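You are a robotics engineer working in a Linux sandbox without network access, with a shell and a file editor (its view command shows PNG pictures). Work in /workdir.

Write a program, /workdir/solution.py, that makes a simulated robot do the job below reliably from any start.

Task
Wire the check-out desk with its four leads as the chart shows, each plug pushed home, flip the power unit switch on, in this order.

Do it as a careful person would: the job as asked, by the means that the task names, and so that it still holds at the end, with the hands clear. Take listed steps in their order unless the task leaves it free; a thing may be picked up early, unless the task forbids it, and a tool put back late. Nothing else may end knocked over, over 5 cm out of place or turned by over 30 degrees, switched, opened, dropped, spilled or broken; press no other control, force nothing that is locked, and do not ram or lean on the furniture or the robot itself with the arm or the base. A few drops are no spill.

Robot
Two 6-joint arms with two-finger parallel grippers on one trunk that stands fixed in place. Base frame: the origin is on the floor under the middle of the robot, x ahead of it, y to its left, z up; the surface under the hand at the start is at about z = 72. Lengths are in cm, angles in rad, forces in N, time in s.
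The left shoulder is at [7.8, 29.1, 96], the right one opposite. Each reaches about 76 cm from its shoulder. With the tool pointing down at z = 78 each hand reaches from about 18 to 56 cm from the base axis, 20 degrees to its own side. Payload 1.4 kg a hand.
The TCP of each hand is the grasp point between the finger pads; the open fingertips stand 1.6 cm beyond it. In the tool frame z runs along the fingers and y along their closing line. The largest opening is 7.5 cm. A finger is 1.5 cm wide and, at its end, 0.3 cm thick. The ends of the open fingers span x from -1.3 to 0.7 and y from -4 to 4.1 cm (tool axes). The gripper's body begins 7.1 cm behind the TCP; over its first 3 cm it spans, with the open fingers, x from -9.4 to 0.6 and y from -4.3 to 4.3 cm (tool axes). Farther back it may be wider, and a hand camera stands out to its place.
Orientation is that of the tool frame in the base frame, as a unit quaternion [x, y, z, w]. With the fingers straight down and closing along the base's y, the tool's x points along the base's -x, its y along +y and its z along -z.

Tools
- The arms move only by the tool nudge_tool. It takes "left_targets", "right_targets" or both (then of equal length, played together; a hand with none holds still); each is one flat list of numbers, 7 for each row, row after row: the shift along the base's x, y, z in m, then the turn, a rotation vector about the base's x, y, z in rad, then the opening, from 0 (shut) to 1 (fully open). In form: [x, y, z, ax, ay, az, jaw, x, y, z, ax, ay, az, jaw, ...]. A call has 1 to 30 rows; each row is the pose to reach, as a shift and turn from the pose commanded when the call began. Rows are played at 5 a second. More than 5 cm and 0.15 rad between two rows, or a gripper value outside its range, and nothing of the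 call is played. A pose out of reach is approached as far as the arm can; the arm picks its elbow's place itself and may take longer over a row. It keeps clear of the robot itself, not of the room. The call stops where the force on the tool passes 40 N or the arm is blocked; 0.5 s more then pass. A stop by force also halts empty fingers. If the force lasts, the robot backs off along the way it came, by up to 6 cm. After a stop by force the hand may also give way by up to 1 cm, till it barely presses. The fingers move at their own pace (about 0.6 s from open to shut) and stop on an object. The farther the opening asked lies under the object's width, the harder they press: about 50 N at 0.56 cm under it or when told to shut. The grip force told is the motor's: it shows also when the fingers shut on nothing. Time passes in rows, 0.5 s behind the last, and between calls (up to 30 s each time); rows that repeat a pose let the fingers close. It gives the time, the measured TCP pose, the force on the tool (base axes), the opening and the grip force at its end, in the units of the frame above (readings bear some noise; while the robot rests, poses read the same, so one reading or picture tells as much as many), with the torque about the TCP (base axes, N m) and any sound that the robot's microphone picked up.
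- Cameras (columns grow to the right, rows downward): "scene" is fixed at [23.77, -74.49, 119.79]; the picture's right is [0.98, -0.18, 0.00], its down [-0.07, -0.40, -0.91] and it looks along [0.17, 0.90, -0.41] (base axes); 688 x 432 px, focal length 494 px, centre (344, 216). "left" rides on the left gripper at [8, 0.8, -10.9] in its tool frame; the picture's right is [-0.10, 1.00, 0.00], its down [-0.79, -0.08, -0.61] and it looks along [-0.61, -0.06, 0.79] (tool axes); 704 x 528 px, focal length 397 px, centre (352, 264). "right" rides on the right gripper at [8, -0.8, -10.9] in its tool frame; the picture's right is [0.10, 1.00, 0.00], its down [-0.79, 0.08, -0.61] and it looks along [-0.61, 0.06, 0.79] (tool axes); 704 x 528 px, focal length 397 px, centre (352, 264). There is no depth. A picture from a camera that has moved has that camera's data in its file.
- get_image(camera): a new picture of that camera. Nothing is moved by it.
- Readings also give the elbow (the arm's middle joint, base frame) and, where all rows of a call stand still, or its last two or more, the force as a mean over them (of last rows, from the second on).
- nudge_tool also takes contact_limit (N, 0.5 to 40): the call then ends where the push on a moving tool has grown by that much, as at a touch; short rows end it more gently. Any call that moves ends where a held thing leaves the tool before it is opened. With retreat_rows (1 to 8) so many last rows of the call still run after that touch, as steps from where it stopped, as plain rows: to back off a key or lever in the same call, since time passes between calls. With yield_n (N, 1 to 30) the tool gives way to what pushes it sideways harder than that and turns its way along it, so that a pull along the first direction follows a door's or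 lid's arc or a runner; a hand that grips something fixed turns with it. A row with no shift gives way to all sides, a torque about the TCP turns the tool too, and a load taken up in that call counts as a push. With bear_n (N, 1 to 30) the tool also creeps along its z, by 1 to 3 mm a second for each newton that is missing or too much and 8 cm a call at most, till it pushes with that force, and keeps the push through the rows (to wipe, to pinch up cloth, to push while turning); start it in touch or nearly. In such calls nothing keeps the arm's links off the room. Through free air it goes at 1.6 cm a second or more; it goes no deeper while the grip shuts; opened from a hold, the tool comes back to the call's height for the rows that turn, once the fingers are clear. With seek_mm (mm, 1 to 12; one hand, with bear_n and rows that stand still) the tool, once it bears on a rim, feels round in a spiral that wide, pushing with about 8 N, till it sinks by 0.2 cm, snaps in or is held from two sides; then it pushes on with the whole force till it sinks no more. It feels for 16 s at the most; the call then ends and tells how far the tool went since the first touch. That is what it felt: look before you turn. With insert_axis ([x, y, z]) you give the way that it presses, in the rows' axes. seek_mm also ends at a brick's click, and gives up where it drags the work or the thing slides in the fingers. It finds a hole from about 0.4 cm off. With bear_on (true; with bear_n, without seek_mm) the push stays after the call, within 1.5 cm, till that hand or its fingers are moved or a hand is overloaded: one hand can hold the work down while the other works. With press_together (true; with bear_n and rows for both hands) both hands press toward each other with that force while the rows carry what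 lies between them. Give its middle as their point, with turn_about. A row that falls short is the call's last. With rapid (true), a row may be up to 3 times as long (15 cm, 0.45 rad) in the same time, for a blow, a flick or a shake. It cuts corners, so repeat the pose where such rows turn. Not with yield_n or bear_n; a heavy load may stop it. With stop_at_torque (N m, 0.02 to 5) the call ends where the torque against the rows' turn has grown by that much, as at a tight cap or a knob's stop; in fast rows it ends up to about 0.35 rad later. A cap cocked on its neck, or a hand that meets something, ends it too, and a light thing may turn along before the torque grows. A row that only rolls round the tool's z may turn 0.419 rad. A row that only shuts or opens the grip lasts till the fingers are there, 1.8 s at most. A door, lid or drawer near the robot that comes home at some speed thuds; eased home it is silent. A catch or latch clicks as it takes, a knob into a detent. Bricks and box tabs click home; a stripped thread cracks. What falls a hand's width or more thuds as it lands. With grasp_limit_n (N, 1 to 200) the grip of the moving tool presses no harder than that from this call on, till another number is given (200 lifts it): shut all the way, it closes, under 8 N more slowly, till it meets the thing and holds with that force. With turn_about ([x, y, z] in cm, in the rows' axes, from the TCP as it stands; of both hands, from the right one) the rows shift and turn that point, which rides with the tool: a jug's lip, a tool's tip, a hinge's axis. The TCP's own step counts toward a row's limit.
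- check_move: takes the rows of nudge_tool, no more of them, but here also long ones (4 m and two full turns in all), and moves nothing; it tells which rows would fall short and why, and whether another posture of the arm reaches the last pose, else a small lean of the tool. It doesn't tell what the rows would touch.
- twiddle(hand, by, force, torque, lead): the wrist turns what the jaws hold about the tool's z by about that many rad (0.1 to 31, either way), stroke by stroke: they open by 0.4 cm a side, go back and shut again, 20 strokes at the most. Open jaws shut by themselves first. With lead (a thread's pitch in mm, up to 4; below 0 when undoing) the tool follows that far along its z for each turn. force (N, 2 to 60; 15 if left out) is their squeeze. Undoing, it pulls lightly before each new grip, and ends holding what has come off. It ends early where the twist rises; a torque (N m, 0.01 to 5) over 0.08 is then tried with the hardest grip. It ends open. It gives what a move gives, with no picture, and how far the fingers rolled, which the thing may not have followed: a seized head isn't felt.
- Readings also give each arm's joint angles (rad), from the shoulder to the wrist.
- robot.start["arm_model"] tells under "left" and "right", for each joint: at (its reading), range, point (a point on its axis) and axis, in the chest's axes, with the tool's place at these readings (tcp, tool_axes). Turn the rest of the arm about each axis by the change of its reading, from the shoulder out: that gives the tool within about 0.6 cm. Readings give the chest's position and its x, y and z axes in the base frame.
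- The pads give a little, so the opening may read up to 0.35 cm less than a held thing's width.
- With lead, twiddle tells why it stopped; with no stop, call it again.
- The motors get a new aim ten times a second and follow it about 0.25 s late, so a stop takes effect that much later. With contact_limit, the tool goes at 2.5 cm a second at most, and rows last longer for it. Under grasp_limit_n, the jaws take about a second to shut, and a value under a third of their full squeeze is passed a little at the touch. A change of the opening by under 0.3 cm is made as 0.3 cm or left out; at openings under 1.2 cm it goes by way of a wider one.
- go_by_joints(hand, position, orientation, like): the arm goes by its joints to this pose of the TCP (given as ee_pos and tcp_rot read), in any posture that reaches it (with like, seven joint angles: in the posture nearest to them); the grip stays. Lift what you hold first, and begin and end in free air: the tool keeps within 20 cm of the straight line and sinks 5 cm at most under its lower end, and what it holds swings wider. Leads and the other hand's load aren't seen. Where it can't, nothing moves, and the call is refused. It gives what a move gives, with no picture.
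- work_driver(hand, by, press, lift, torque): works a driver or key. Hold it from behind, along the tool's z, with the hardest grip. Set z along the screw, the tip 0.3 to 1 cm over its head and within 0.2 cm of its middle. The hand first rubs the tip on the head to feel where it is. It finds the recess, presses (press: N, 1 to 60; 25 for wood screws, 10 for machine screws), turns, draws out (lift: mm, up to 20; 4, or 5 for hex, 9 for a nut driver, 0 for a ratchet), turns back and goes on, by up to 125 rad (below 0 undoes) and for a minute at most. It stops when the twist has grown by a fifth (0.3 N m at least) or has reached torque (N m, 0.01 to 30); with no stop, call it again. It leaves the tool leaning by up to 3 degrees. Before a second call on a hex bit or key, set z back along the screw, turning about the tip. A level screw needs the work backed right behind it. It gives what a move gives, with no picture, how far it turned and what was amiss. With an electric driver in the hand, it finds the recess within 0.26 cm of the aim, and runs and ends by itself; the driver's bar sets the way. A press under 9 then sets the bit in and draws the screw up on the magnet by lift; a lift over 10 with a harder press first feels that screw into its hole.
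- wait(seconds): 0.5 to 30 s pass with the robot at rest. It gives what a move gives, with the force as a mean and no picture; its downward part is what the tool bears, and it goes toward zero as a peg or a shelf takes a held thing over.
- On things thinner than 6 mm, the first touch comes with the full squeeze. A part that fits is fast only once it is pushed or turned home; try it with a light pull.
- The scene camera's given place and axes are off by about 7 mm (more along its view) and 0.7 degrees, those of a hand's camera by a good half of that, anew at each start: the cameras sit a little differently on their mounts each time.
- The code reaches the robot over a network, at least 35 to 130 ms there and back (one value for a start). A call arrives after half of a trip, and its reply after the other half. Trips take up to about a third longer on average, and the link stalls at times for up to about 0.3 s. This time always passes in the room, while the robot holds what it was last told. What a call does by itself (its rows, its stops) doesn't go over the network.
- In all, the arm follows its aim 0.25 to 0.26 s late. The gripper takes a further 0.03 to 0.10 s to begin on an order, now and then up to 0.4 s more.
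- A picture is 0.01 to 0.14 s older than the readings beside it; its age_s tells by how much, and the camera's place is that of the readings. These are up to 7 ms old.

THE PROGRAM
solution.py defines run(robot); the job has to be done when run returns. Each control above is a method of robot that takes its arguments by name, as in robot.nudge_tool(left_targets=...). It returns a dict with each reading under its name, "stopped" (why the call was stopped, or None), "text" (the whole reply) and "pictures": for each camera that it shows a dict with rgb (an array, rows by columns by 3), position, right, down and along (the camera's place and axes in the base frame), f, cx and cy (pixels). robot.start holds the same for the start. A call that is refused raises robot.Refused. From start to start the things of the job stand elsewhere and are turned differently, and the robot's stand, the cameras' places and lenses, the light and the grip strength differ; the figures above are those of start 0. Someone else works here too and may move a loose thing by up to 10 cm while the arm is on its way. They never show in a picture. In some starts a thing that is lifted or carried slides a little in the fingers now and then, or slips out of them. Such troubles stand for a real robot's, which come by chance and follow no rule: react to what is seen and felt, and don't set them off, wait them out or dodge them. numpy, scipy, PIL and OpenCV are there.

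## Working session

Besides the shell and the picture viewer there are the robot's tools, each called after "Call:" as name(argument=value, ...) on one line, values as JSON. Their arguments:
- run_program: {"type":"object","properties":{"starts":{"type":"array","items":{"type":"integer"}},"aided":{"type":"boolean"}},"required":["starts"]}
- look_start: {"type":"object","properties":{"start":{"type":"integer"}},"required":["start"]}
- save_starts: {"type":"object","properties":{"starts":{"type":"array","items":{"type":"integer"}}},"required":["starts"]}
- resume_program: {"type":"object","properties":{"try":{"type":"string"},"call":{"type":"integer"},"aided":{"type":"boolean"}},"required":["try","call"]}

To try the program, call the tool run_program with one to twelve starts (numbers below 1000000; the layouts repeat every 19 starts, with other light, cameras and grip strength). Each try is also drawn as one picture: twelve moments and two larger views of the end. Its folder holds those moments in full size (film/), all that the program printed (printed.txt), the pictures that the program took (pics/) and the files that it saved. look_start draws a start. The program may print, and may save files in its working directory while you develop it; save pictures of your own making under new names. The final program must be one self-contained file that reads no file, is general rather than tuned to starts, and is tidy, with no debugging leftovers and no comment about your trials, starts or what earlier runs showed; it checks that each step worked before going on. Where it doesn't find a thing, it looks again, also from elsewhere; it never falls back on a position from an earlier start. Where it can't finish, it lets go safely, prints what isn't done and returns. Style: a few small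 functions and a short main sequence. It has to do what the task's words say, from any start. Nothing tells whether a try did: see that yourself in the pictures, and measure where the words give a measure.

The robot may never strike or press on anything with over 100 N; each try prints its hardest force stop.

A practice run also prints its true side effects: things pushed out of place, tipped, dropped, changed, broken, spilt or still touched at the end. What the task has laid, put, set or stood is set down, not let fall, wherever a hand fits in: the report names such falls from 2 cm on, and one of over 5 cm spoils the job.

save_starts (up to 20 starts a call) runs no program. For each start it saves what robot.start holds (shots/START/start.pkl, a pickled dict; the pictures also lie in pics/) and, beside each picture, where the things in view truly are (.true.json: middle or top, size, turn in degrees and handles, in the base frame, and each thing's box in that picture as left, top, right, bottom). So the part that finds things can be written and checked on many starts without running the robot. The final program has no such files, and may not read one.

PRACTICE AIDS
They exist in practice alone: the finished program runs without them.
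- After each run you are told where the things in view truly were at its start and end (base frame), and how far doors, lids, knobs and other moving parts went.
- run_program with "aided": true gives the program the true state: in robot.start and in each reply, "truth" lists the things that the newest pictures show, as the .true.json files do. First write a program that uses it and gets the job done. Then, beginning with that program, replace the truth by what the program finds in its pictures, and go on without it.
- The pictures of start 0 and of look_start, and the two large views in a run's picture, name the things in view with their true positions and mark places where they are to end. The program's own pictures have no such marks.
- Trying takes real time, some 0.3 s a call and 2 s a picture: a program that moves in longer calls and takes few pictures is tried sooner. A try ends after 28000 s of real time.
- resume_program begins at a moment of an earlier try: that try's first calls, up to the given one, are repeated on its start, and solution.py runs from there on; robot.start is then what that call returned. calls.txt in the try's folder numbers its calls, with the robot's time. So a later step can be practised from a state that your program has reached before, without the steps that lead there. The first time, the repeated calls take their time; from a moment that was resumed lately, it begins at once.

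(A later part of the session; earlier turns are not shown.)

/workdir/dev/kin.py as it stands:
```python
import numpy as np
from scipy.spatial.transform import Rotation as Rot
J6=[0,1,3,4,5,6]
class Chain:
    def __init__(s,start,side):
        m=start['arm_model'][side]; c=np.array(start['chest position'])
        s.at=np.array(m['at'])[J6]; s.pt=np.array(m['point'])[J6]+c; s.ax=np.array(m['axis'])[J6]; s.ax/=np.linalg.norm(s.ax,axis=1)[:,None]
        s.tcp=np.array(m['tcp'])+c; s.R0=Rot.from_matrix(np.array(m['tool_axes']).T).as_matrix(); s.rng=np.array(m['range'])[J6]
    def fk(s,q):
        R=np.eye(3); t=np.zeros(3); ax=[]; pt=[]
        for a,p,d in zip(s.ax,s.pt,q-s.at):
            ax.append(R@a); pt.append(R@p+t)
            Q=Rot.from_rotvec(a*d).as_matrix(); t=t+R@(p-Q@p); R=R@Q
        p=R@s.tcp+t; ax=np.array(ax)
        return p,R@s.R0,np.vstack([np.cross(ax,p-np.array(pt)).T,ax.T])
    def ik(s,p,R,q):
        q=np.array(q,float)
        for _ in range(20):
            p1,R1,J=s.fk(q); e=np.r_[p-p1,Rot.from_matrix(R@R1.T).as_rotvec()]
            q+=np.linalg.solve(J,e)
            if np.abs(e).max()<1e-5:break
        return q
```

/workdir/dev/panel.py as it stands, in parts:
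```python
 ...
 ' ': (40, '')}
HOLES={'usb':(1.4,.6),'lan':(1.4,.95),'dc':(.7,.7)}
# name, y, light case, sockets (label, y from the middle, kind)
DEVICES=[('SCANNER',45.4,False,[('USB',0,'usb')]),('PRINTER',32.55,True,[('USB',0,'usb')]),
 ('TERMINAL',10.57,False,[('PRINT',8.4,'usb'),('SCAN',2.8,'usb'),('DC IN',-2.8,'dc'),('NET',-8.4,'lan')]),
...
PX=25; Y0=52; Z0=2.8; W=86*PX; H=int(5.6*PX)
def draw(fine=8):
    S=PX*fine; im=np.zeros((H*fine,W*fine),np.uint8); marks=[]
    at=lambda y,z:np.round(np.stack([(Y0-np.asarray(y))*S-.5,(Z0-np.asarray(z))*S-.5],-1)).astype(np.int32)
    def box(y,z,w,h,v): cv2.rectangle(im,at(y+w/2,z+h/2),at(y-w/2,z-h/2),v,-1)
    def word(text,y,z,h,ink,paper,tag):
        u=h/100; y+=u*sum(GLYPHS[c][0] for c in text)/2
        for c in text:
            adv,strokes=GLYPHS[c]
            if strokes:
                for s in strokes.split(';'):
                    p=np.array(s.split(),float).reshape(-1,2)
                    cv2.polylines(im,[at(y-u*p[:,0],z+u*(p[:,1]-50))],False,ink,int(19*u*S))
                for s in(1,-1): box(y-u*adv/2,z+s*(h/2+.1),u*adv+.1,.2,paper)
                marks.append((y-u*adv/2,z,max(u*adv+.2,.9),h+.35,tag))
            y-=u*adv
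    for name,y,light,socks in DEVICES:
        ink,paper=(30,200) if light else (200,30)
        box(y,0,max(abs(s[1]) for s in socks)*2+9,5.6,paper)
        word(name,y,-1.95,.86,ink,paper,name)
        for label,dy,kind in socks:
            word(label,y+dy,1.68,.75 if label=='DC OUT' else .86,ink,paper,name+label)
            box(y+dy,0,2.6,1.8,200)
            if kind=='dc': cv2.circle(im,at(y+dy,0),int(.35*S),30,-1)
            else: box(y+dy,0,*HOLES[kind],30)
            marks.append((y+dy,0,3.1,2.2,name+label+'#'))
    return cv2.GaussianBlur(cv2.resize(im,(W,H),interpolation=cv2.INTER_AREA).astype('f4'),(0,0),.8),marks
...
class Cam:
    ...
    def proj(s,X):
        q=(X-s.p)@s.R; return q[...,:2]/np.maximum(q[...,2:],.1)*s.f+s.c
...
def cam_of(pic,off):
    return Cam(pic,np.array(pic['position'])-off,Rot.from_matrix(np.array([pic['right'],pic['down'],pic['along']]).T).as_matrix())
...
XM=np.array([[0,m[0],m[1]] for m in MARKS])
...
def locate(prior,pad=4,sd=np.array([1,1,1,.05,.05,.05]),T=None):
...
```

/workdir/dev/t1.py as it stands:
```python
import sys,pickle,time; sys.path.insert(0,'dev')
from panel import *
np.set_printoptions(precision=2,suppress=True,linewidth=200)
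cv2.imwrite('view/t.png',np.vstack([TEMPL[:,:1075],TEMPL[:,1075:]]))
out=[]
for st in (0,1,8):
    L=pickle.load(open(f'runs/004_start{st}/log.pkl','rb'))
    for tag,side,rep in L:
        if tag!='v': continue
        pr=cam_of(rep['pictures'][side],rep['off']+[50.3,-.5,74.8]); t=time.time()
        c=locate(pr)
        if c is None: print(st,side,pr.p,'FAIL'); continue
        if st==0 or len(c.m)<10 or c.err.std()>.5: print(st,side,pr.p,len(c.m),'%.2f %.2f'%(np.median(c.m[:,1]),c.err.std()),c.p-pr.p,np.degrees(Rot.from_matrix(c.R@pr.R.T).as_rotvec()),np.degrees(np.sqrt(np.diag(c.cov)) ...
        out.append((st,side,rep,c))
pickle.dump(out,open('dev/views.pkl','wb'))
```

View /workdir/view/a.png

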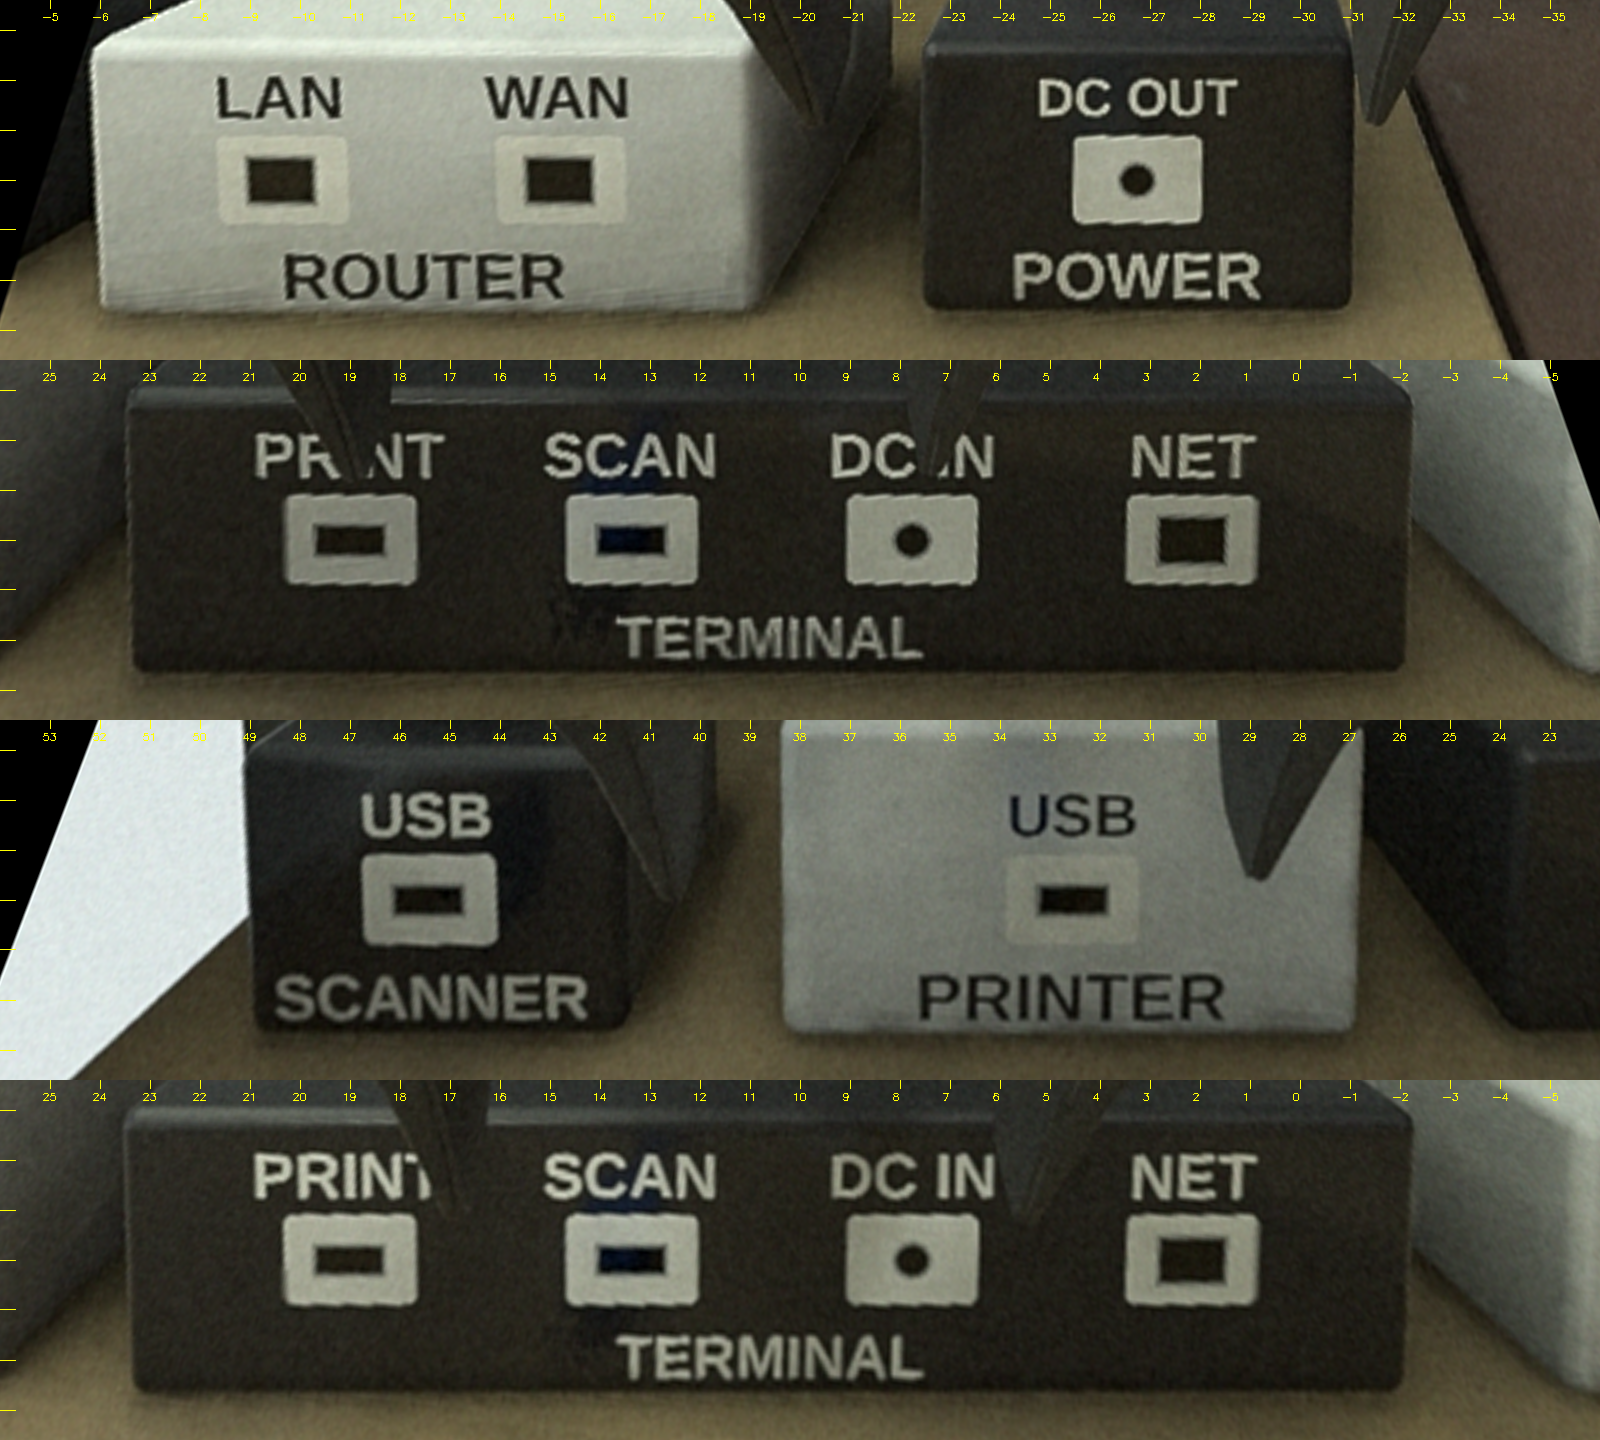

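```bash
cd /workdir; python3 - <<'E'
import re
s=open('dev/panel.py').read()
a=s.index("DEVICES=["); b=s.index("def draw")
s=s[:a]+'''DEVICES=[('SCANNER',34.5,False,[('USB',0,'usb')]),('PRINTER',21.8,True,[('USB',0,'usb')]),
 ('TERMINAL',0,False,[('PRINT',8.4,'usb'),('SCAN',2.8,'usb'),('DC IN',-2.8,'dc'),('NET',-8.4,'lan')]),
 ('ROUTER',-23,True,[('LAN',2.8,'lan'),('WAN',-2.8,'lan')]),('POWER',-37.5,False,[('DC OUT',0,'dc')])]
WORDS={'SCANNER':.87,'PRINTER':.94,'TERMINAL':.827,'ROUTER':.936,'POWER':.94,'USB':.85,'PRINT':.874,'SCAN':.847,'DC IN':.851,'NET':.878,'LAN':.868,'WAN':.838,'DC OUT':.737}
PX=25; Y0=41; Z0=2.8; W=85*PX; H=int(5.6*PX)
'''+s[b:]
s=s.replace("word(name,y,-1.95,.86,","word(name,y+.02,-2.01,WORDS[name],").replace("word(label,y+dy,1.68,.75 if label=='DC OUT' else .86,","word(label,y+dy+.015,1.715,WORDS[label],").replace("'usb':(1.4,.6),'lan':(1.4,.95)","'usb':(1.36,.6),'lan':(1.34,.95)").replace("box(y+dy,0,2.6,1.8,200)","box(y+dy,0,2.62,1.82,200)")
open('dev/panel.py','w').write(s)
s=open('dev/t1.py').read()
s=s.replace("[50.3,-.5,74.8]","[49.8,10,74.8]").replace("if st==0 or len(c.m)<10 or c.err.std()>.5","if len(c.m)<12 or c.err.std()>.3").replace("cv2.imwrite","#")
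open('dev/t1.py','w').write(s)
E
python3 dev/t1.py; python3 dev/ba1.py
```

```text
0 left [-18.13   3.01  12.55] 33 0.96 0.33 [ 0.59  0.03 -0.01] [1.82 2.52 1.86] [0.02 0.12 0.03] 0.08
0 left [-18.69   2.76   8.81] 35 0.97 0.31 [ 0.19  0.22 -0.08] [1.8  3.75 1.9 ] [0.02 0.14 0.03] 0.08
0 left [-18.52   7.53  12.31] 33 0.96 0.32 [-0.   -0.13  0.25] [1.5  4.43 1.02] [0.02 0.13 0.03] 0.07
0 left [-17.22  13.29   9.02] 31 0.96 0.40 [ 0.07 -0.35  0.05] [1.02 3.79 2.33] [0.02 0.12 0.03] 0.08
0 left [-17.95  13.55  12.59] 37 0.95 0.32 [ 0.42 -0.34  0.26] [0.73 3.68 1.48] [0.02 0.11 0.02] 0.08
0 left [-17.28  23.03  12.78] 28 0.96 0.38 [-0.   -0.83  0.37] [-0.23  5.01  1.66] [0.03 0.13 0.03] 0.07
0 left [-16.75  21.55   9.91] 24 0.96 0.45 [ 0.1  -0.61  0.14] [-0.52  4.4   1.59] [0.03 0.14 0.05] 0.07
0 left [-19.57  28.83  20.93] 23 0.92 0.31 [ 1.04 -0.94  0.04] [0.01 2.04 2.24] [0.06 0.17 0.05] 0.07
0 left [-17.47  30.18  12.11] 24 0.95 0.39 [ 0.29 -1.18  0.13] [-1.11  4.1   2.03] [0.04 0.16 0.05] 0.07
0 left [-17.98  33.95  13.28] 17 0.93 0.36 [ 0.15 -1.72  0.59] [-1.13  5.7   2.45] [0.16 0.28 0.18] 0.06
0 left [-19.17  33.54   7.92] 19 0.93 0.36 [-0.18 -1.77  0.09] [-1.83  5.81  2.59] [0.09 0.26 0.18] 0.06
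1 left [-18.1    7.54  12.35] 32 0.95 0.35 [ 0.28  0.09 -0.22] [ 2.64  3.61 -0.38] [0.03 0.12 0.04] 0.08
1 left [-18.56   7.12   8.26] 34 0.96 0.35 [ 0.36  0.08 -0.44] [2.59 3.31 0.27] [0.02 0.13 0.04] 0.08
1 left [-16.86  16.29  13.55] 36 0.96 0.35 [ 0.22 -0.46 -0.03] [1.78 4.03 0.41] [0.02 0.1  0.02] 0.08
1 left [-18.43  23.77  12.82] 39 0.95 0.31 [ 0.05 -0.63 -0.01] [1.13 4.56 0.36] [0.02 0.1  0.02] 0.08
1 left [-17.3   20.61   9.44] 23 0.95 0.48 [ 0.45 -0.58 -0.33] [ 0.88  3.66 -0.17] [0.03 0.15 0.04] 0.06
1 left [-19.58  29.35  21.56] 25 0.94 0.32 [ 1.13 -0.8  -0.29] [ 0.8   1.98 -0.22] [0.06 0.17 0.06] 0.07
1 left [-18.66  29.37  13.24] 21 0.94 0.38 [ 0.3  -1.24 -0.07] [0.12 4.69 0.38] [0.09 0.18 0.13] 0.06
1 left [-18.23  33.82  12.84] 20 0.94 0.37 [ 0.49 -1.41 -0.21] [-0.06  4.18  0.11] [0.1  0.18 0.13] 0.06
1 left [-18.81  33.71   8.1 ] 22 0.95 0.39 [ 0.33 -1.53 -0.54] [-0.46  4.18  0.67] [0.06 0.21 0.13] 0.06
8 left [-17.77   7.32  12.77] 36 0.95 0.32 [ 1.11  0.38 -0.42] [1.44 2.21 1.57] [0.02 0.11 0.02] 0.07
8 left [-18.34   8.27   8.34] 31 0.94 0.42 [ 1.22  0.55 -0.49] [1.14 2.31 2.07] [0.02 0.11 0.04] 0.08
8 left [-18.48  17.42  13.38] 39 0.95 0.34 [ 1.07  0.01 -0.29] [0.58 2.88 1.59] [0.02 0.1  0.02] 0.08
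8 left [-17.96  21.41  12.34] 24 0.94 0.43 [ 1.1  -0.18 -0.37] [-0.32  2.81  1.71] [0.03 0.14 0.05] 0.07
8 left [-17.66  24.44   8.53] 26 0.94 0.45 [ 1.08 -0.39 -0.39] [-0.7   3.25  2.01] [0.02 0.11 0.03] 0.07
8 left [-17.93  31.65  12.2 ] 26 0.94 0.37 [ 1.07 -0.63 -0.4 ] [-1.06  3.28  1.77] [0.03 0.15 0.04] 0.06
8 left [-17.26  34.13  13.64] 19 0.93 0.39 [ 1.1  -0.66 -0.32] [-0.92  3.03  2.43] [0.11 0.19 0.12] 0.06
8 left [-16.7   33.72   8.91] 22 0.93 0.45 [ 1.07 -0.75 -0.52] [-1.51  3.04  2.28] [0.06 0.15 0.1 ] 0.06
rms 0.22179935497051942
rms 0.06375514800699228 dev x [-0.    -0.002  0.    -0.006 -0.001] k1 0.00012145488211836467
SCANNER dy -0.002 scale 1.001 dz -0.010 [-0.002 -0.001 -0.005  0.007  0.006  0.003 -0.008] [-0.001  0.     0.008 -0.002 -0.002 -0.005  0.001]
SCANNERUSB dy -0.006 scale 1.000 dz -0.003 [-0.  0. -0.] [-0.01   0.007  0.003]
SCANNERUSB# [-0.    34.494 -0.001]
PRINTER dy -0.018 scale 1.036 dz -0.006 [ 0.005 -0.002 -0.003 -0.004 -0.003  0.014 -0.006] [ 0.008  0.    -0.01  -0.004  0.011 -0.003 -0.001]
PRINTERUSB dy -0.009 scale 0.998 dz -0.002 [ 0. -0.  0.] [-0.012  0.007  0.005]
PRINTERUSB# [-0.002 21.803 -0.006]
TERMINAL dy -0.007 scale 0.999 dz -0.001 [-0.     0.003 -0.003  0.001 -0.001  0.     0.     0.   ] [ 0.004 -0.007 -0.001  0.008  0.007 -0.003  0.005 -0.013]
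TERMINALPRINT dy -0.009 scale 1.000 dz 0.001 [ 0.004 -0.004 -0.003  0.002  0.001] [ 0.005 -0.    -0.001 -0.006  0.002]
TERMINALPRINT# [0.    8.394 0.004]
TERMINALSCAN dy 0.004 scale 1.001 dz 0.007 [-0.003  0.005 -0.003  0.   ] [-0.    -0.001  0.006 -0.005]
TERMINALSCAN# [0.    2.793 0.003]
TERMINALDC IN dy -0.008 scale 1.000 dz 0.008 [-0.004  0.006  0.003 -0.004] [-0.    -0.002  0.003 -0.001]
TERMINALDC IN# [ 0.    -2.805  0.006]
TERMINALNET dy -0.002 scale 1.002 dz -0.000 [-0.001  0.003 -0.001] [ 0.    -0.004  0.004]
TERMINALNET# [ 0.    -8.406  0.003]
ROUTER dy -0.002 scale 1.003 dz -0.007 [-0.002  0.004 -0.005  0.001  0.009 -0.006] [ 0.001  0.003 -0.013  0.005  0.002  0.001]
ROUTERLAN dy 0.007 scale 1.000 dz 0.003 [-0.001  0.002 -0.001] [-0.007  0.011 -0.003]
ROUTERLAN# [ -0.006 -20.202  -0.007]
ROUTERWAN dy 0.017 scale 0.999 dz -0.001 [-0.004  0.008 -0.004] [-0.012  0.014 -0.002]
ROUTERWAN# [ -0.006 -25.794  -0.008]
POWER dy 0.004 scale 1.002 dz -0.005 [-0.002 -0.002  0.006  0.004 -0.006] [ 0.005  0.001 -0.006 -0.002  0.001]
POWERDC OUT dy -0.001 scale 0.999 dz -0.002 [-0.003  0.003  0.005 -0.003 -0.   ] [ 0.003  0.002  0.001 -0.011  0.006]
POWERDC OUT# [ -0.001 -37.5     0.005]
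```

```bash
cd /workdir; sed -i "s/'PRINTER':.94/'PRINTER':.974/; s/word(name,y+.02,-2.01/word(name,y+.015,-2.015/; s/y+dy+.015,1.715/y+dy+.012,1.715/" dev/panel.py; python3 dev/t1.py; cat > dev/t2.py <<'E'
import sys,pickle,time,json,glob; sys.path.insert(0,'dev')
from panel import *
from kin import *
np.set_printoptions(precision=2,suppress=True,linewidth=200)
for s in range(19):
    d=pickle.load(open(f'shots/{s}/start.pkl','rb'))
    sw=[t for f in glob.glob(f'shots/{s}/pics/*.true.json') for t in json.load(open(f))['things'] if 'switch' in t['name']][0]['centre']
    o=[]
    for side in('left','right'):
        pr=cam_of(d['pictures'][side],np.array([sw[0]-3.5,sw[1]+37.5,74.8])); c=locate(pr)
        o.append('FAIL' if c is None else '%d %.2f y%.0f..%.0f'%(len(c.m),c.err.std(),XM[c.m[:,0].astype(int),1].min(),XM[c.m[:,0].astype(int),1].max()))
    print(s,o,end='; ')
print()
V=pickle.load(open('dev/views.pkl','rb'))
for st in(0,1,8):
    start=pickle.load(open(f'runs/004_start{st}/log.pkl','rb'))[0][2]
    for side in('left','right'):
        C=Chain(start,side); vs=[v for v in V if v[:2]==(st,side)]
        D=[]
        for _,_,rep,c in vs:
            r=rep['arm']; q=np.array(r[side+'_joint angles'])[J6]; p=np.array(r[side+'_ee_pos']); R=Rot.from_quat(r[side+'_tcp_rot']).as_matrix()
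            pr=cam_of(rep['pictures'][side],0); q=C.ik(p,R,q); qc=C.ik(*rep['cmd'],q)
            D.append((q,R.T@(pr.p-p),R.T@pr.R,c,rep['off'],qc-q))
        mp=np.mean([d[1] for d in D],0); mR=D[0][2]
        def res(x,pri=True,back=False):
            r=[]
            for q,_,_,c,off,e in D:
                p,R,_=C.fk(q+x[:6]+x[15:21]*np.tanh(e/.005)); Rc=R@Rot.from_rotvec(x[9:12]).as_matrix()@mR; pc=p+R@(mp+x[6:9])-off-x[12:15]-[50,10,74.8]
                r.append(np.r_[(pc-c.p)/.1,Rot.from_matrix(Rc@c.R.T).as_rotvec()/.004])
            if not pri: return np.array(r)
            return np.r_[np.ravel(r),x[:6]/.05,x[6:9]/.3,x[9:12]/.007,x[12:15]/.5,x[15:]/(.01 if back else 1e-6)]
        for back in(False,True):
            s=least_squares(res,np.zeros(21),kwargs=dict(back=back)); r=res(s.x,False).std(0)
            print(st,side,'dq',np.degrees(s.x[:6]),'mount',s.x[6:9],np.degrees(s.x[9:12]),'desk',s.x[12:15],'res',r[:3]*.1,np.degrees(r[3:]*.004),np.degrees(s.x[15:]) if back else '')
        print('   mount scatter',np.std([d[1] for d in D],0),mp)
E
python3 dev/t2.py
```

```text
0 ['26 0.09 y-27..35', '32 0.10 y-40..24']; 1 ['38 0.10 y-26..35', '21 0.11 y-40..8']; 2 ['20 0.11 y-27..23', '16 0.10 y-38..8']; 3 ['50 0.10 y-40..34', '43 0.10 y-40..24']; 4 ['35 0.17 y-38..35', '11 0.07 y-27..22']; 5 ['36 0.12 y-38..36', '42 0.08 y-40..19']; 6 ['12 0.10 y-26..34', '49 0.09 y-40..19']; 7 ['55 0.10 y-40..36', '35 0.10 y-27..19']; 8 ['40 0.10 y-38..36', '16 0.13 y-38..22']; 9 ['46 0.11 y-38..36', '8 0.05 y-27..8']; 10 ['31 0.11 y-27..35', '36 0.09 y-27..20']; 11 ['58 0.10 y-38..37', '41 0.08 y-40..24']; 12 ['46 0.11 y-40..36', '20 0.12 y-40..22']; 13 ['24 0.10 y-27..23', '39 0.10 y-40..24']; 14 ['56 0.11 y-27..36', '42 0.09 y-40..24']; 15 ['53 0.13 y-40..36', '47 0.11 y-40..21'];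 16 ['38 0.13 y-40..36', '34 0.07 y-40..23']; 17 ['9 0.07 y-26..34', '42 0.08 y-40..22']; 18 ['6 0.06 y-26..34', '15 0.08 y-27..10']; 
0 left dq [0.61 0.21 0.71 3.32 1.06 1.98] mount [-0.04 -0.15  0.17] [ 0.14 -0.26  0.02] desk [-1.86 -0.03 -0.21] res [0.08 0.06 0.09] [0.14 0.31 0.19] 
0 left dq [0.52 0.38 0.38 3.59 1.12 1.97] mount [ 0.04 -0.16  0.17] [ 0.25 -0.38  0.02] desk [-1.86 -0.03 -0.19] res [0.07 0.05 0.07] [0.12 0.29 0.14] [-0.21 -0.11 -0.   -0.1  -0.11 -0.03]
   mount scatter [0.22 0.11 0.22] [  8.03   0.86 -10.87]
0 right dq [-0.76  1.28 -0.27  0.11 -1.4  -0.81] mount [ 0.15 -0.02 -0.39] [-0.13 -0.12 -0.01] desk [-0.25  0.23 -0.73] res [0.07 0.08 0.07] [0.26 0.31 0.14] 
0 right dq [-0.7   1.26 -0.34  0.11 -1.76 -0.88] mount [ 0.2  -0.19 -0.18] [ 0.24 -0.29  0.05] desk [-0.24  0.1  -0.88] res [0.05 0.05 0.06] [0.18 0.15 0.1 ] [-0.19 -0.13 -0.02 -0.25 -0.16 -0.03]
   mount scatter [0.2  0.09 0.2 ] [  8.02  -0.81 -10.85]
1 left dq [0.7  0.12 0.9  2.28 1.57 0.06] mount [-0.21 -0.4   0.3 ] [-0.45 -0.09  0.15] desk [-1.53 -0.04  0.05] res [0.08 0.06 0.09] [0.13 0.35 0.18] 
1 left dq [0.65 0.06 0.48 2.83 1.67 0.03] mount [-0.02 -0.37  0.46] [-0.3  -0.24  0.14] desk [-1.61  0.03  0.05] res [0.05 0.05 0.07] [0.11 0.15 0.11] [-0.2  -0.1  -0.   -0.36 -0.18 -0.08]
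   mount scatter [0.15 0.07 0.15] [  7.95   0.86 -10.82]
1 right dq [-0.24  2.17 -2.04  4.63  1.35 -3.21] mount [-0.36 -0.35  0.54] [ 0.27 -0.85  0.08] desk [-0.8  -0.63 -0.18] res [0.15 0.23 0.26] [0.61 0.45 0.19] 
1 right dq [-0.4   2.39 -2.25  4.6   1.47 -3.36] mount [-0.35 -0.19  0.47] [ 0.22 -0.8   0.02] desk [-0.65 -0.51 -0.19] res [0.15 0.19 0.25] [0.54 0.48 0.16] [-0.28  0.04 -0.15  0.07 -0.22 -0.07]
   mount scatter [0.15 0.1  0.14] [  8.03  -0.74 -10.86]
8 left dq [ 0.26 -0.83 -0.57  5.17  1.14  1.39] mount [-0.29  0.02  1.09] [ 0.29 -1.01 -0.04] desk [-1.85 -0.16  0.55] res [0.2  0.09 0.1 ] [0.21 0.99 0.3 ] 
8 left dq [ 0.23 -0.18  0.09  4.08  0.85  1.3 ] mount [-0.54  0.14  0.51] [-0.02 -0.98 -0.09] desk [-1.79 -0.09  0.59] res [0.15 0.09 0.08] [0.22 0.56 0.18] [-0.2  -0.02 -0.09  0.82  0.08  0.19]
   mount scatter [0.26 0.1  0.24] [  7.93   0.7  -10.8 ]
8 right dq [ 0.23 -0.22  0.45 -1.29  0.12 -1.01] mount [ 0.74 -0.39  0.43] [ 0.54 -0.24  0.11] desk [-0.34  0.07 -0.57] res [0.2  0.12 0.22] [0.48 0.77 0.33] 
8 right dq [ 0.35 -0.26  1.19 -1.8   1.17 -0.96] mount [ 0.58 -0.32 -0.02] [-0.4   0.31  0.09] desk [-0.41  0.03 -0.34] res [0.12 0.1  0.15] [0.47 0.52 0.17] [-0.14 -0.24 -0.08  0.68  0.05  0.25]
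   mount scatter [0.23 0.12 0.24] [  7.96  -0.78 -10.85]
```

```bash
cd /workdir; cat > dev/t3.py <<'E'
import sys,pickle,time,json,glob; sys.path.insert(0,'dev')
from panel import *
V=pickle.load(open('dev/views.pkl','rb'))
tiles={}
for st,side,rep,c in V:
    if st!=8: continue
    for t in rep['truth']:
        if 'plug' not in t['name']: continue
        P=np.array(t['centre'])-rep['off']-[50,10,74.6]; u,v=c.proj(P)
        if not(60<u<640 and 50<v<200): continue
        d=P-c.p; tiles.setdefault(t['name'],[]).append((np.degrees(np.arctan2(-d[2],np.hypot(*d[:2]))),np.degrees(np.arctan2(d[1],d[0])),t,P,c))
rows=[]
for n,L in tiles.items():
    L.sort(key=lambda a:-a[0]); row=[]
    for el,az,t,P,c in [L[0],min(L,key=lambda a:abs(a[1])),max(L,key=lambda a:abs(a[1]))]:
        a=np.radians(t['yaw']+90); S=60
        U,Vv=np.meshgrid((np.arange(8*S)-4*S)/S,(2*S-np.arange(4*S))/S)
        X=np.stack([P[0]+U*np.cos(a)-Vv*np.sin(a),P[1]+U*np.sin(a)+Vv*np.cos(a),np.full_like(U,-2.6+t['size'][1])],-1)
        m=c.proj(X).astype('f4'); im=cv2.remap(c.pic['rgb'],m[...,0],m[...,1],cv2.INTER_CUBIC)[:,:,::-1].copy()
        for k in range(8): cv2.line(im,(k*S,0),(k*S,10),(0,0,255))
        for k in range(4): cv2.line(im,(0,k*S),(10,k*S),(0,0,255))
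        cv2.putText(im,'%.0f %.0f'%(el,az),(20,30),0,.5,(0,0,255)); row.append(im)
    rows.append(np.hstack(row))
cv2.imwrite('view/a.png',np.vstack(rows))
E
python3 dev/t3.py
```

```text
(no output)
```

View /workdir/view/a.png

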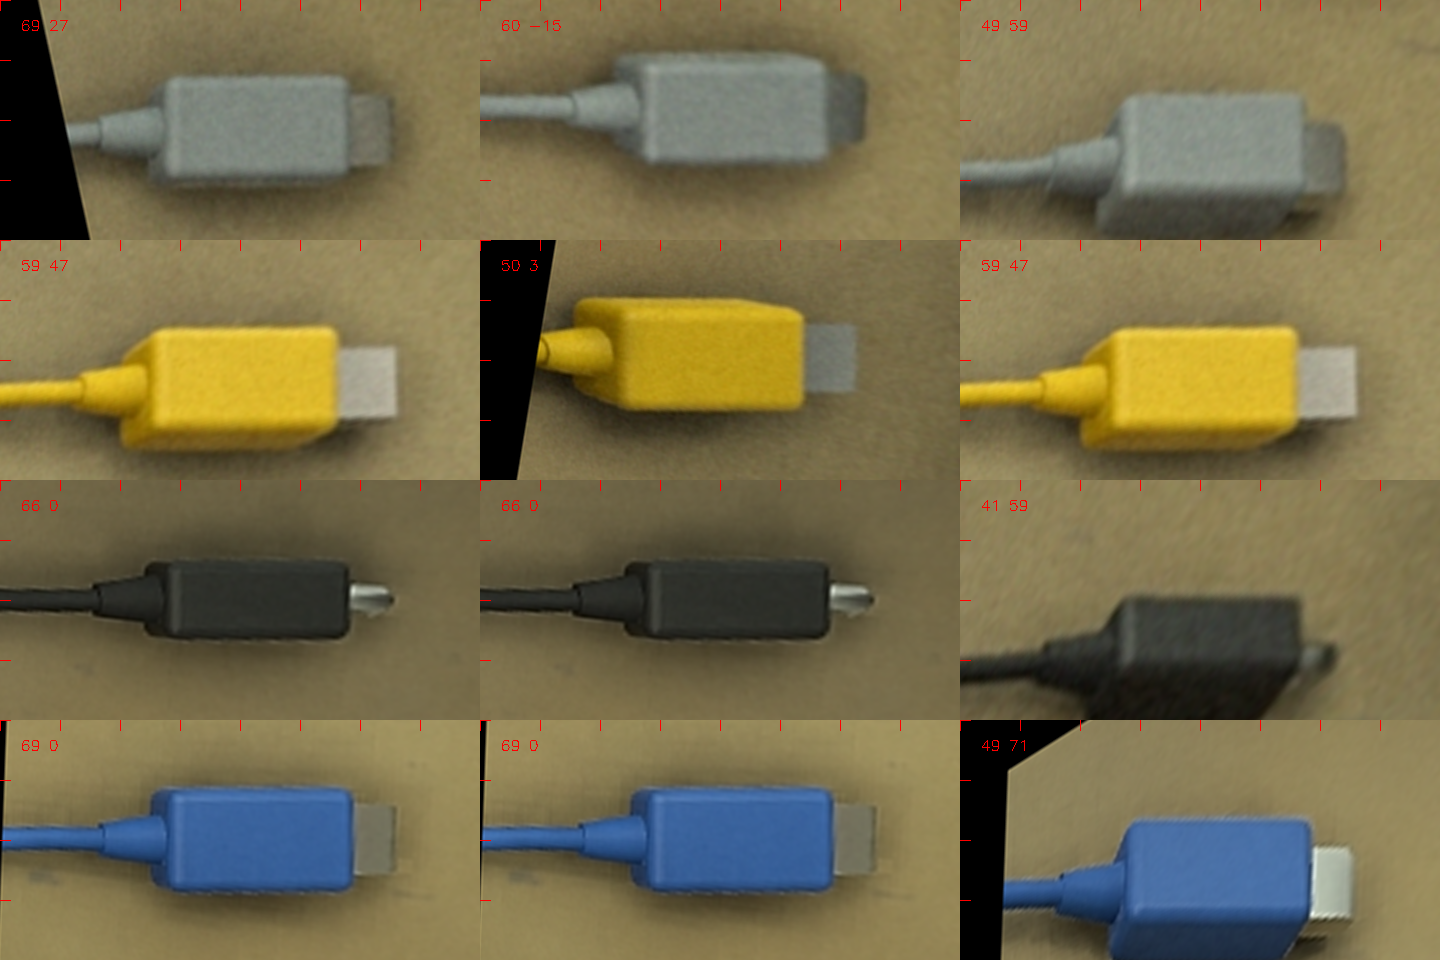

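```bash
cd /workdir; cat > dev/arm.py <<'E'
import numpy as np, pickle, time
from panel import *
from kin import *
DOWN=np.diag([-1.,1,-1]); DESK=-3.0
def ori(tilt,yaw=0.,roll=0.):
    return Rot.from_euler('ZXY',[yaw,roll,-tilt],degrees=True).as_matrix()@DOWN
def rv(A): return Rot.from_matrix(A).as_rotvec()
def rm(w): return Rot.from_rotvec(w).as_matrix()
LOG=[]; TXT=open('log.txt','w')
np.set_printoptions(precision=2,suppress=True,linewidth=200)
def say(*a): print(*a,file=TXT,flush=True)
def save(): pickle.dump(LOG,open('log.pkl','wb'))
class Arm:
    def __init__(s,robot,side,desk):
        s.r=robot; s.side=side; s.C=Chain(robot.start,side); s.note(robot.start); s.aim=s.q.copy(); s.jaw=1.
        c=cam_of(robot.start['pictures'][side],0); p,R,_=s.C.fk(s.q); s.mp=R.T@(c.p-p); s.mR=R.T@c.R
        s.x=np.r_[np.zeros(6),desk]; s.P=np.diag(np.r_[np.radians([1,1.5,1.5,3,2,2]),1.5,.5,.7]**2); s.qlast=s.q.copy()
        s.band=np.radians([[-.45,-1.6,-.9,-.9,-.4,-.6],[.45,1.1,.9,.75,.4,.7]])
    def note(s,rep):
        s.rep=rep; g=lambda k:np.array(rep[s.side+'_'+k],float)
        s.q=s.C.ik(g('ee_pos'),Rot.from_quat(g('tcp_rot')).as_matrix(),g('joint angles')[J6]); s.F=g('ft_force'); s.gap=float(g('finger_gap'))
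    def pose(s,q=None):
        p,R,_=s.C.fk((s.q if q is None else q)+s.x[:6]); return p-s.x[6:],R
    def joints(s,p,R): return s.C.ik(np.array(p)+s.x[6:],R,s.q+s.x[:6])-s.x[:6]
    def send(s,qs,jaw=None,step=3.,hold=0,**kw):
        jaw=s.jaw if jaw is None else jaw; p0,R0,_=s.C.fk(s.aim); rows=[]; pa,Ra=p0,R0
        for q in qs:
            p,R,_=s.C.fk(q); w=rv(R@Ra.T); n=int(max(1,np.ceil(np.linalg.norm(p-pa)/step),np.ceil(np.linalg.norm(w)/.12)))
            rows+=[[*((pa+(p-pa)*k/n-p0)/100),*rv(rm(w*k/n)@Ra@R0.T),jaw] for k in range(1,n+1)]; pa,Ra=p,R
        rows+=[rows[-1]]*hold; q0=s.q
        rep=s.r.nudge_tool(**{s.side+'_targets':[float(x) for r in rows for x in r]},**kw)
        s.note(rep); s.aim=np.array(qs[-1]); s.jaw=jaw
        LOG.append(('move',s.side,dict(q0=q0,q=s.q,aim=s.aim,rep={k:v for k,v in rep.items() if k!='pictures'})))
        extra=[l for l in rep['text'].split('\n') if not l.startswith(('left','right','chest','t:'))]
        say(s.side[0],rep['t'],'at',s.pose()[0],'e',np.degrees(s.aim-s.q),'F',s.F,'gap',s.gap,rep['stopped'] or '',*extra)
        return rep
    def go(s,p,R,jaw=None,step=3.,hold=2,**kw):
        q=s.joints(p,R); d=q-s.q
        lead=np.where(d>0,s.band[1],s.band[0])
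        return s.send([np.where(abs(d)>np.radians(.04),q+lead,s.q+(s.aim-s.q)*.7)],jaw,step,hold,**kw)
    def look(s,tag=''):
        rep=s.r.get_image(camera=s.side); pic=rep['pictures'][s.side]; c=cam_of(pic,0)
        R=c.R@s.mR.T; s.q=s.C.ik(c.p-R@s.mp,R,s.q)
        s.P[:6,:6]+=np.diag((np.radians(.15)+.02*abs(s.q-s.qlast).sum()/3)**2*np.ones(6)); s.qlast=s.q.copy()
        p,R=s.pose(); prior=Cam(pic,p+R@s.mp,R@s.mR); cam=locate(prior)
        if cam is not None:
            Rt=cam.R@s.mR.T; pt=cam.p-Rt@s.mp
            J=s.C.fk(s.q+s.x[:6])[2]; Hm=np.c_[J,-np.eye(6)[:,:3]]; y=np.r_[pt-p,rv(Rt@R.T)]
            N=np.diag([.01]*3+[.0005]*3)**2; K=s.P@Hm.T@np.linalg.inv(Hm@s.P@Hm.T+N); s.x=s.x+K@y; s.P=s.P-K@Hm@s.P
            say(' look',rep['taken'] if 0 else '',tag,len(cam.m),'%.2f'%cam.err.std(),'tcp',pt,'surprise',y[:3],np.degrees(y[3:]))
        else: say(' look',tag,'no panels'); cam=prior
        LOG.append(('look',s.side,dict(tag=tag,cam=cam,q=s.q,aim=s.aim,truth=rep.get('truth'),gap=s.gap,mp=s.mp,mR=s.mR)))
        s.truth=rep.get('truth')
        return cam
E
cat > solution.py <<'E'
import sys; sys.path.insert(0,'/workdir/dev')
from arm import *
def run(robot):
    T=robot.start['truth']; sw=[t for t in T if 'switch' in t['name']][0]['centre']
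    desk=np.array([sw[0]-3.5,sw[1]+37.5,75])
    LOG.append(('start',None,robot.start))
    R=Arm(robot,'right',desk); L=Arm(robot,'left',desk)
    try:
        L.go([-15,20,15],ori(10)); L.look()
        t=min([t for t in T if t['name']=='yellow plug'],key=lambda t:t['centre'][1])
        P=np.array(t['centre'])-desk; yaw=t['yaw']+90; O=ori(25,yaw); ax=rm([0,0,np.radians(yaw)])[:,0]
        G=P+ax*0.; G[2]=DESK+.2; G-=O[:,2]*1.6
        R.go(G+[0,0,8],O,jaw=.5); R.look('high')
        R.go(G+[0,0,2.5],O); R.look('above')
        L.go([-9,-12,4],ori(25,-75)); L.look('side')
        R.go(G+[0,0,.6],O,step=1); R.look('around')
        for dz in(0,-.4,-.8):
            R.go(G+[0,0,dz],O,step=1); R.look('low'); L.look('side')
        R.go(G+[0,0,0],O,step=1)
        R.send([R.aim],jaw=0,hold=3); R.look('shut'); L.look('side')
        R.go(G+[0,0,3],O,step=1); R.look('lifted')
        off=G-P-[0,0,.1]; off=rm([0,0,-np.radians(yaw)])@off
        S=np.array([0,-20.2,0.])
        L.go([-7,-11,4],ori(25,-65))
        for k,d in enumerate([2,1.5,1.2,1,.8,.6,.5,.5,.5]):
            R.go(S+off-[2.75+d,0,0],ori(25),step=2); R.look('front'); say('   target',S+off-[2.75+d,0,0])
        L.look('side')
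        for d in(0,-.5,-1,-1.5,-2,-3,-4):
            R.go(S+off-[2.75+d,0,0],ori(25),step=.3); R.look('push'); L.look('side'); say([t for t in R.truth if t['name']=='yellow plug'])
    finally: save()
E
```

```text
(no output)
```

Call:
run_program(starts=[0], aided=true)

```text
start 0: the program ran to its end; ended at 52 s after 66 calls; force stops 0; side effects: yellow lead b is still touched; picture: runs/005_start0/film.png
truly, at the start (base frame, cm): grey lead middle [27.1, -11.0, 72.2]; grey plug middle [37.8, 7.6, 72.6], turned -83.0 degrees; grey plug middle [42.1, -26.1, 72.6], turned -83.0 degrees; blue lead middle [35.5, 21.9, 72.3]; blue plug middle [42.9, 32.1, 72.6], turned -83.0 degrees; blue plug middle [45.1, 13.7, 72.6], turned -83.0 degrees; yellow lead middle [30.4, -14.8, 72.3]; yellow plug middle [35.5, -3.3, 72.7], turned -70.0 degrees; yellow plug middle [41.7, -20.3, 72.7], turned -70.0 degrees; black lead middle [27.4, 31.6, 72.2]; black plug middle [44.1, 45.3, 72.6], turned -104.0 degrees; black plug middle [36.0, 11.8, 72.6], turned -104.0 degrees; power unit switch middle [53.5, -27.5, 78.3], turned to -14.0 degrees (shut -14.0, open 14.0)
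truly, at the end (base frame, cm): grey lead middle [27.1, -11.0, 72.2]; grey plug middle [37.8, 7.6, 72.6], turned -83.0 degrees; grey plug middle [42.1, -26.1, 72.6], turned -83.0 degrees; blue lead middle [35.5, 21.9, 72.3]; blue plug middle [42.9, 32.1, 72.6], turned -83.0 degrees; blue plug middle [45.1, 13.7, 72.6], turned -83.0 degrees; yellow lead middle [32.6, -9.8, 72.7]; yellow plug middle [35.4, -2.8, 72.7], turned -92.0 degrees; yellow plug middle [46.7, -12.8, 73.5], turned -82.0 degrees; black lead middle [27.4, 31.6, 72.2]; black plug middle [36.0, 11.8, 72.6], turned -104.0 degrees; power unit switch middle [53.5, -27.5, 78.3], turned to -14.0 degrees (shut -14.0, open 14.0)
truly, parts that move: power unit switch turns from -14 (shut) to 14 (open) degrees: -14 at the start, -14 to -14 on the way, -14 at the end
```

```bash
cd /workdir; cut -c1-170 runs/005_start0/log.txt | grep -v "^\[" | grep -v side | head -70; cat > dev/show.py <<'E'
import sys,pickle,cv2,numpy as np; sys.path.insert(0,'/workdir/dev')
def sheet(ims,n,out='view/a.png'):
    h=max(i.shape[0] for i in ims); w=max(i.shape[1] for i in ims)
    ims=[cv2.copyMakeBorder(i,0,h-i.shape[0],0,w-i.shape[1],0) for i in ims]
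    while len(ims)%n: ims.append(np.zeros_like(ims[0]))
    cv2.imwrite(out,np.vstack([np.hstack(ims[i:i+n]) for i in range(0,len(ims),n)]))
def crop(rgb,box=(0,0,704,528),s=1,txt='',gain=1):
    x,y,w,h=box; im=cv2.resize(np.ascontiguousarray(rgb[::-1,::-1,::-1][y:y+h,x:x+w]),None,fx=s,fy=s,interpolation=cv2.INTER_CUBIC if s>=1 else cv2.INTER_AREA)
    im=cv2.convertScaleAbs(im,alpha=gain); cv2.putText(im,txt,(4,14),0,.5,(0,255,255)); return im
E
python3 - <<'E'
import sys; sys.path.insert(0,'dev')
from show import *
L=[(s,d) for k,s,d in pickle.load(open('runs/005_start0/log.pkl','rb')) if k=='look']
r=[d for s,d in L if s=='right']; l=[d for s,d in L if s=='left']
sheet([crop(d['cam'].pic['rgb'],(152,130,400,300),1.25,d['tag'],1.3) for d in [r[3],r[6],r[7],r[16],l[2],l[5],l[6],l[10]]],4)
E
```

```text
l 2.2 at [-15.13  20.18  14.7 ] e [-0.12  0.84  0.47 -0.57 -0.34 -0.16] F [-0.3 -1.3  3. ] gap 7.51 
 look   39 0.10 tcp [-14.9   19.96  14.79] surprise [ 0.21 -0.24  0.1 ] [0.75 3.37 1.69]
r 5.2 at [ -9.2  -30.83   6.29] e [-0.25  0.8   0.48 -0.82 -0.73 -0.64] F [-0.1  0.   2.8] gap 3.81 
 look  high 46 0.09 tcp [ -9.12 -31.19   7.04] surprise [ 0.08 -0.35  0.77] [0.59 0.3  1.15]
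r 7.1 at [ -9.34 -30.58   0.8 ] e [ 0.51  0.64  0.79 -1.27  0.74  0.79] F [0.6 0.  2. ] gap 3.81 
 look  above 39 0.10 tcp [ -9.34 -30.82   0.78] surprise [-0.02 -0.22  0.  ] [ 0.11  0.05 -0.07]
l 10.7 at [ -8.98 -12.22   4.09] e [ 0.23  1.34 -1.24 -0.14 -0.48 -0.57] F [-5.7  3.9  1.4] gap 7.51 
r 12.3 at [ -9.42 -30.64  -0.59] e [ 0.38  1.77  0.61 -2.18  0.31  0.65] F [-1.  -1.8 10.3] gap 3.77 
 look  around 34 0.11 tcp [ -9.44 -30.63  -0.58] surprise [0.01 0.   0.04] [-0.04 -0.08 -0.02]
r 13.9 at [ -9.34 -30.79  -0.59] e [-0.25  2.84 -0.82 -3.8  -0.46 -0.63] F [-11.   -1.6  14.7] gap 3.77 
 look  low 34 0.10 tcp [ -9.43 -30.62  -0.58] surprise [-0.11  0.16  0.01] [-0.1   0.03  0.15]
r 15.6 at [ -9.44 -30.65  -0.61] e [-0.55  3.67 -0.58 -4.59 -0.59 -0.73] F [-12.1  -0.4  18.3] gap 3.77 
 look  low 34 0.10 tcp [ -9.43 -30.62  -0.58] surprise [0.01 0.03 0.03] [-0.02 -0.05 -0.  ]
r 17.2 at [ -9.44 -30.64  -0.62] e [-0.58  4.5  -0.45 -5.33 -0.63 -0.75] F [-11.3  -1.1  22.2] gap 3.77 
 look  low 34 0.10 tcp [ -9.43 -30.63  -0.58] surprise [0.   0.01 0.03] [-0.   -0.02  0.  ]
r 19.1 at [ -9.42 -30.63  -0.53] e [-0.58  2.97 -0.81 -4.04 -0.62 -0.74] F [-11.7   0.   15.1] gap 3.77 
r 20.9 at [ -9.19 -30.72  -0.51] e [-0.29  2.87 -0.67 -3.74 -0.43 -0.49] F [-8.3 -1.1 14.5] gap 1.7 
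 look  shut 30 0.09 tcp [ -9.2  -30.73  -0.58] surprise [-0.   -0.01 -0.06] [0.02 0.03 0.01]
r 23.4 at [ -8.8  -30.37   1.88] e [ 0.25 -1.25 -0.89  0.85 -0.43  0.61] F [ 0.5 -0.4 -5.2] gap 1.7 
 look  lifted 31 0.11 tcp [ -8.76 -30.59   1.73] surprise [ 0.04 -0.22 -0.11] [-0.05  0.12 -0.19]
l 25.1 at [ -6.83 -10.93   4.18] e [-0.19  1.38 -1.05 -0.69  0.6   0.81] F [-6.6  4.   1.8] gap 7.51 
r 26.7 at [ -6.36 -22.96   1.59] e [ 3.97  6.4  -9.11  6.21  4.72 10.38] F [-3.9 -3.1  2.7] gap 1.7 
 look  front 13 0.15 tcp [ -6.5  -22.82   1.54] surprise [-0.08  0.21 -0.03] [0.13 0.04 0.29]
   target [ -5.43 -20.2    0.85]
r 28.1 at [ -6.03 -22.86   1.49] e [ 3.77  6.23 -9.04  5.85  4.7   9.81] F [-5.8 -2.5  2.3] gap 1.7 
 look  front 13 0.12 tcp [ -6.2  -22.72   1.47] surprise [-0.14  0.16 -0.05] [-0.08  0.09  0.08]
   target [ -4.93 -20.2    0.85]
r 29.5 at [ -5.71 -22.73   1.55] e [ 3.58  6.22 -8.81  5.6   4.55  9.51] F [-4.9 -1.3  1.7] gap 1.7 
 look  front 13 0.12 tcp [ -5.76 -22.74   1.56] surprise [-0.01  0.02  0.01] [-0.03 -0.03 -0.09]
   target [ -4.63 -20.2    0.85]
r 30.9 at [ -5.47 -22.73   1.62] e [ 3.55  6.33 -8.87  5.64  4.41  9.33] F [-4.7 -1.6  1.8] gap 1.7 
 look  front 14 0.14 tcp [ -5.51 -22.72   1.63] surprise [-0.02  0.    0.01] [ 0.03 -0.01  0.04]
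   target [ -4.43 -20.2    0.85]
r 32.4 at [ -5.32 -22.76   1.6 ] e [ 3.52  6.36 -9.01  5.7   4.29  9.12] F [-5.  -2.1  1.7] gap 1.7 
 look  front 14 0.16 tcp [ -5.31 -22.78   1.58] surprise [ 0.   -0.01 -0.02] [-0.01 -0.01 -0.03]
   target [ -4.23 -20.2    0.85]
r 33.8 at [ -5.18 -22.73   1.57] e [ 3.45  6.33 -9.01  5.61  4.28  9.01] F [-6.3 -1.7  1.9] gap 1.7 
 look  front 13 0.14 tcp [ -5.19 -22.74   1.6 ] surprise [ 0.   -0.02  0.05] [ 0.02 -0.05 -0.02]
   target [ -4.03 -20.2    0.85]
r 35.2 at [ -5.08 -22.72   1.55] e [ 3.43  6.32 -9.09  5.73  4.26  8.98] F [-6.  -2.7  1.7] gap 1.7 
 look  front 12 0.13 tcp [ -5.11 -22.71   1.51] surprise [-0.02  0.02 -0.04] [-0.03 -0.04 -0.  ]
   target [ -3.93 -20.2    0.85]
r 36.6 at [ -5.08 -22.7    1.51] e [ 3.38  6.26 -9.11  5.83  4.2   8.95] F [-5.2 -1.6  1.5] gap 1.7 
 look  front 12 0.14 tcp [ -5.09 -22.72   1.51] surprise [ 0. -0. -0.] [-0.   -0.01 -0.01]
   target [ -3.93 -20.2    0.85]
r 38.0 at [ -5.06 -22.71   1.51] e [ 3.41  6.24 -9.08  5.83  4.2   8.97] F [-5.5 -1.4  1. ] gap 1.7 
 look  front 12 0.14 tcp [ -5.08 -22.72   1.51] surprise [-0.01  0.    0.  ] [0. 0. 0.]
   target [ -3.93 -20.2    0.85]
r 39.8 at [ -4.51 -22.75   1.64] e [ 3.45  6.49 -9.26  5.95  4.11  8.81] F [-5.  -2.3  2. ] gap 1.7 
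 look  push 10 0.14 tcp [ -4.51 -22.76   1.63] surprise [ 0.01 -0.01  0.  ] [ 0.03 -0.07 -0.02]
r 41.6 at [ -4.26 -22.78   1.49] e [ 3.26  6.42 -9.45  5.67  3.88  8.59] F [-7.6 -1.5  0.5] gap 1.7 
 look  push 9 0.14 tcp [ -4.29 -22.78   1.48] surprise [-0.04 -0.01 -0.01] [-0.01  0.07 -0.01]
r 43.4 at [ -4.25 -22.85   1.26] e [ 3.11  6.34 -9.7   4.92  4.    8.42] F [-7.6 -2.1  1.9] gap 1.7 
 look  push 8 0.15 tcp [ -4.25 -22.83   1.29] surprise [0.02 0.03 0.02] [0.01 0.07 0.03]
r 45.2 at [ -4.17 -22.87   1.12] e [ 3.03  6.23 -9.64  3.91  4.35  8.55] F [-8.8 -1.3  2.5] gap 1.7 
 look  push 6 0.09 tcp [ -4.23 -22.86   1.1 ] surprise [-0.05  0.04 -0.01] [-0.01 -0.16 -0.06]
r 47.0 at [ -4.2  -22.91   0.91] e [  2.88   6.29 -10.2    3.5    4.6    8.34] F [-8.8 -1.5  2. ] gap 1.7 
 look  push 6 0.08 tcp [ -4.2  -22.92   0.9 ] surprise [-0.01  0.   -0.  ] [0.03 0.   0.01]
r 49.2 at [ -4.11 -22.99   0.66] e [  2.6    6.35 -10.67   2.     4.93   8.32] F [-10.9  -2.3   3.1] gap 1.7 
 look  push 6 0.08 tcp [ -4.13 -22.98   0.65] surprise [-0.02  0.01  0.01] [0.04 0.07 0.03]
r 51.4 at [ -4.04 -23.05   0.33] e [  2.43   6.36 -11.32   0.74   5.48   8.17] F [-11.8  -1.6   3. ] gap 1.7 
 look  push 6 0.07 tcp [ -4.07 -23.05   0.33] surprise [-0.01  0.03  0.  ] [0.01 0.08 0.01]
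```

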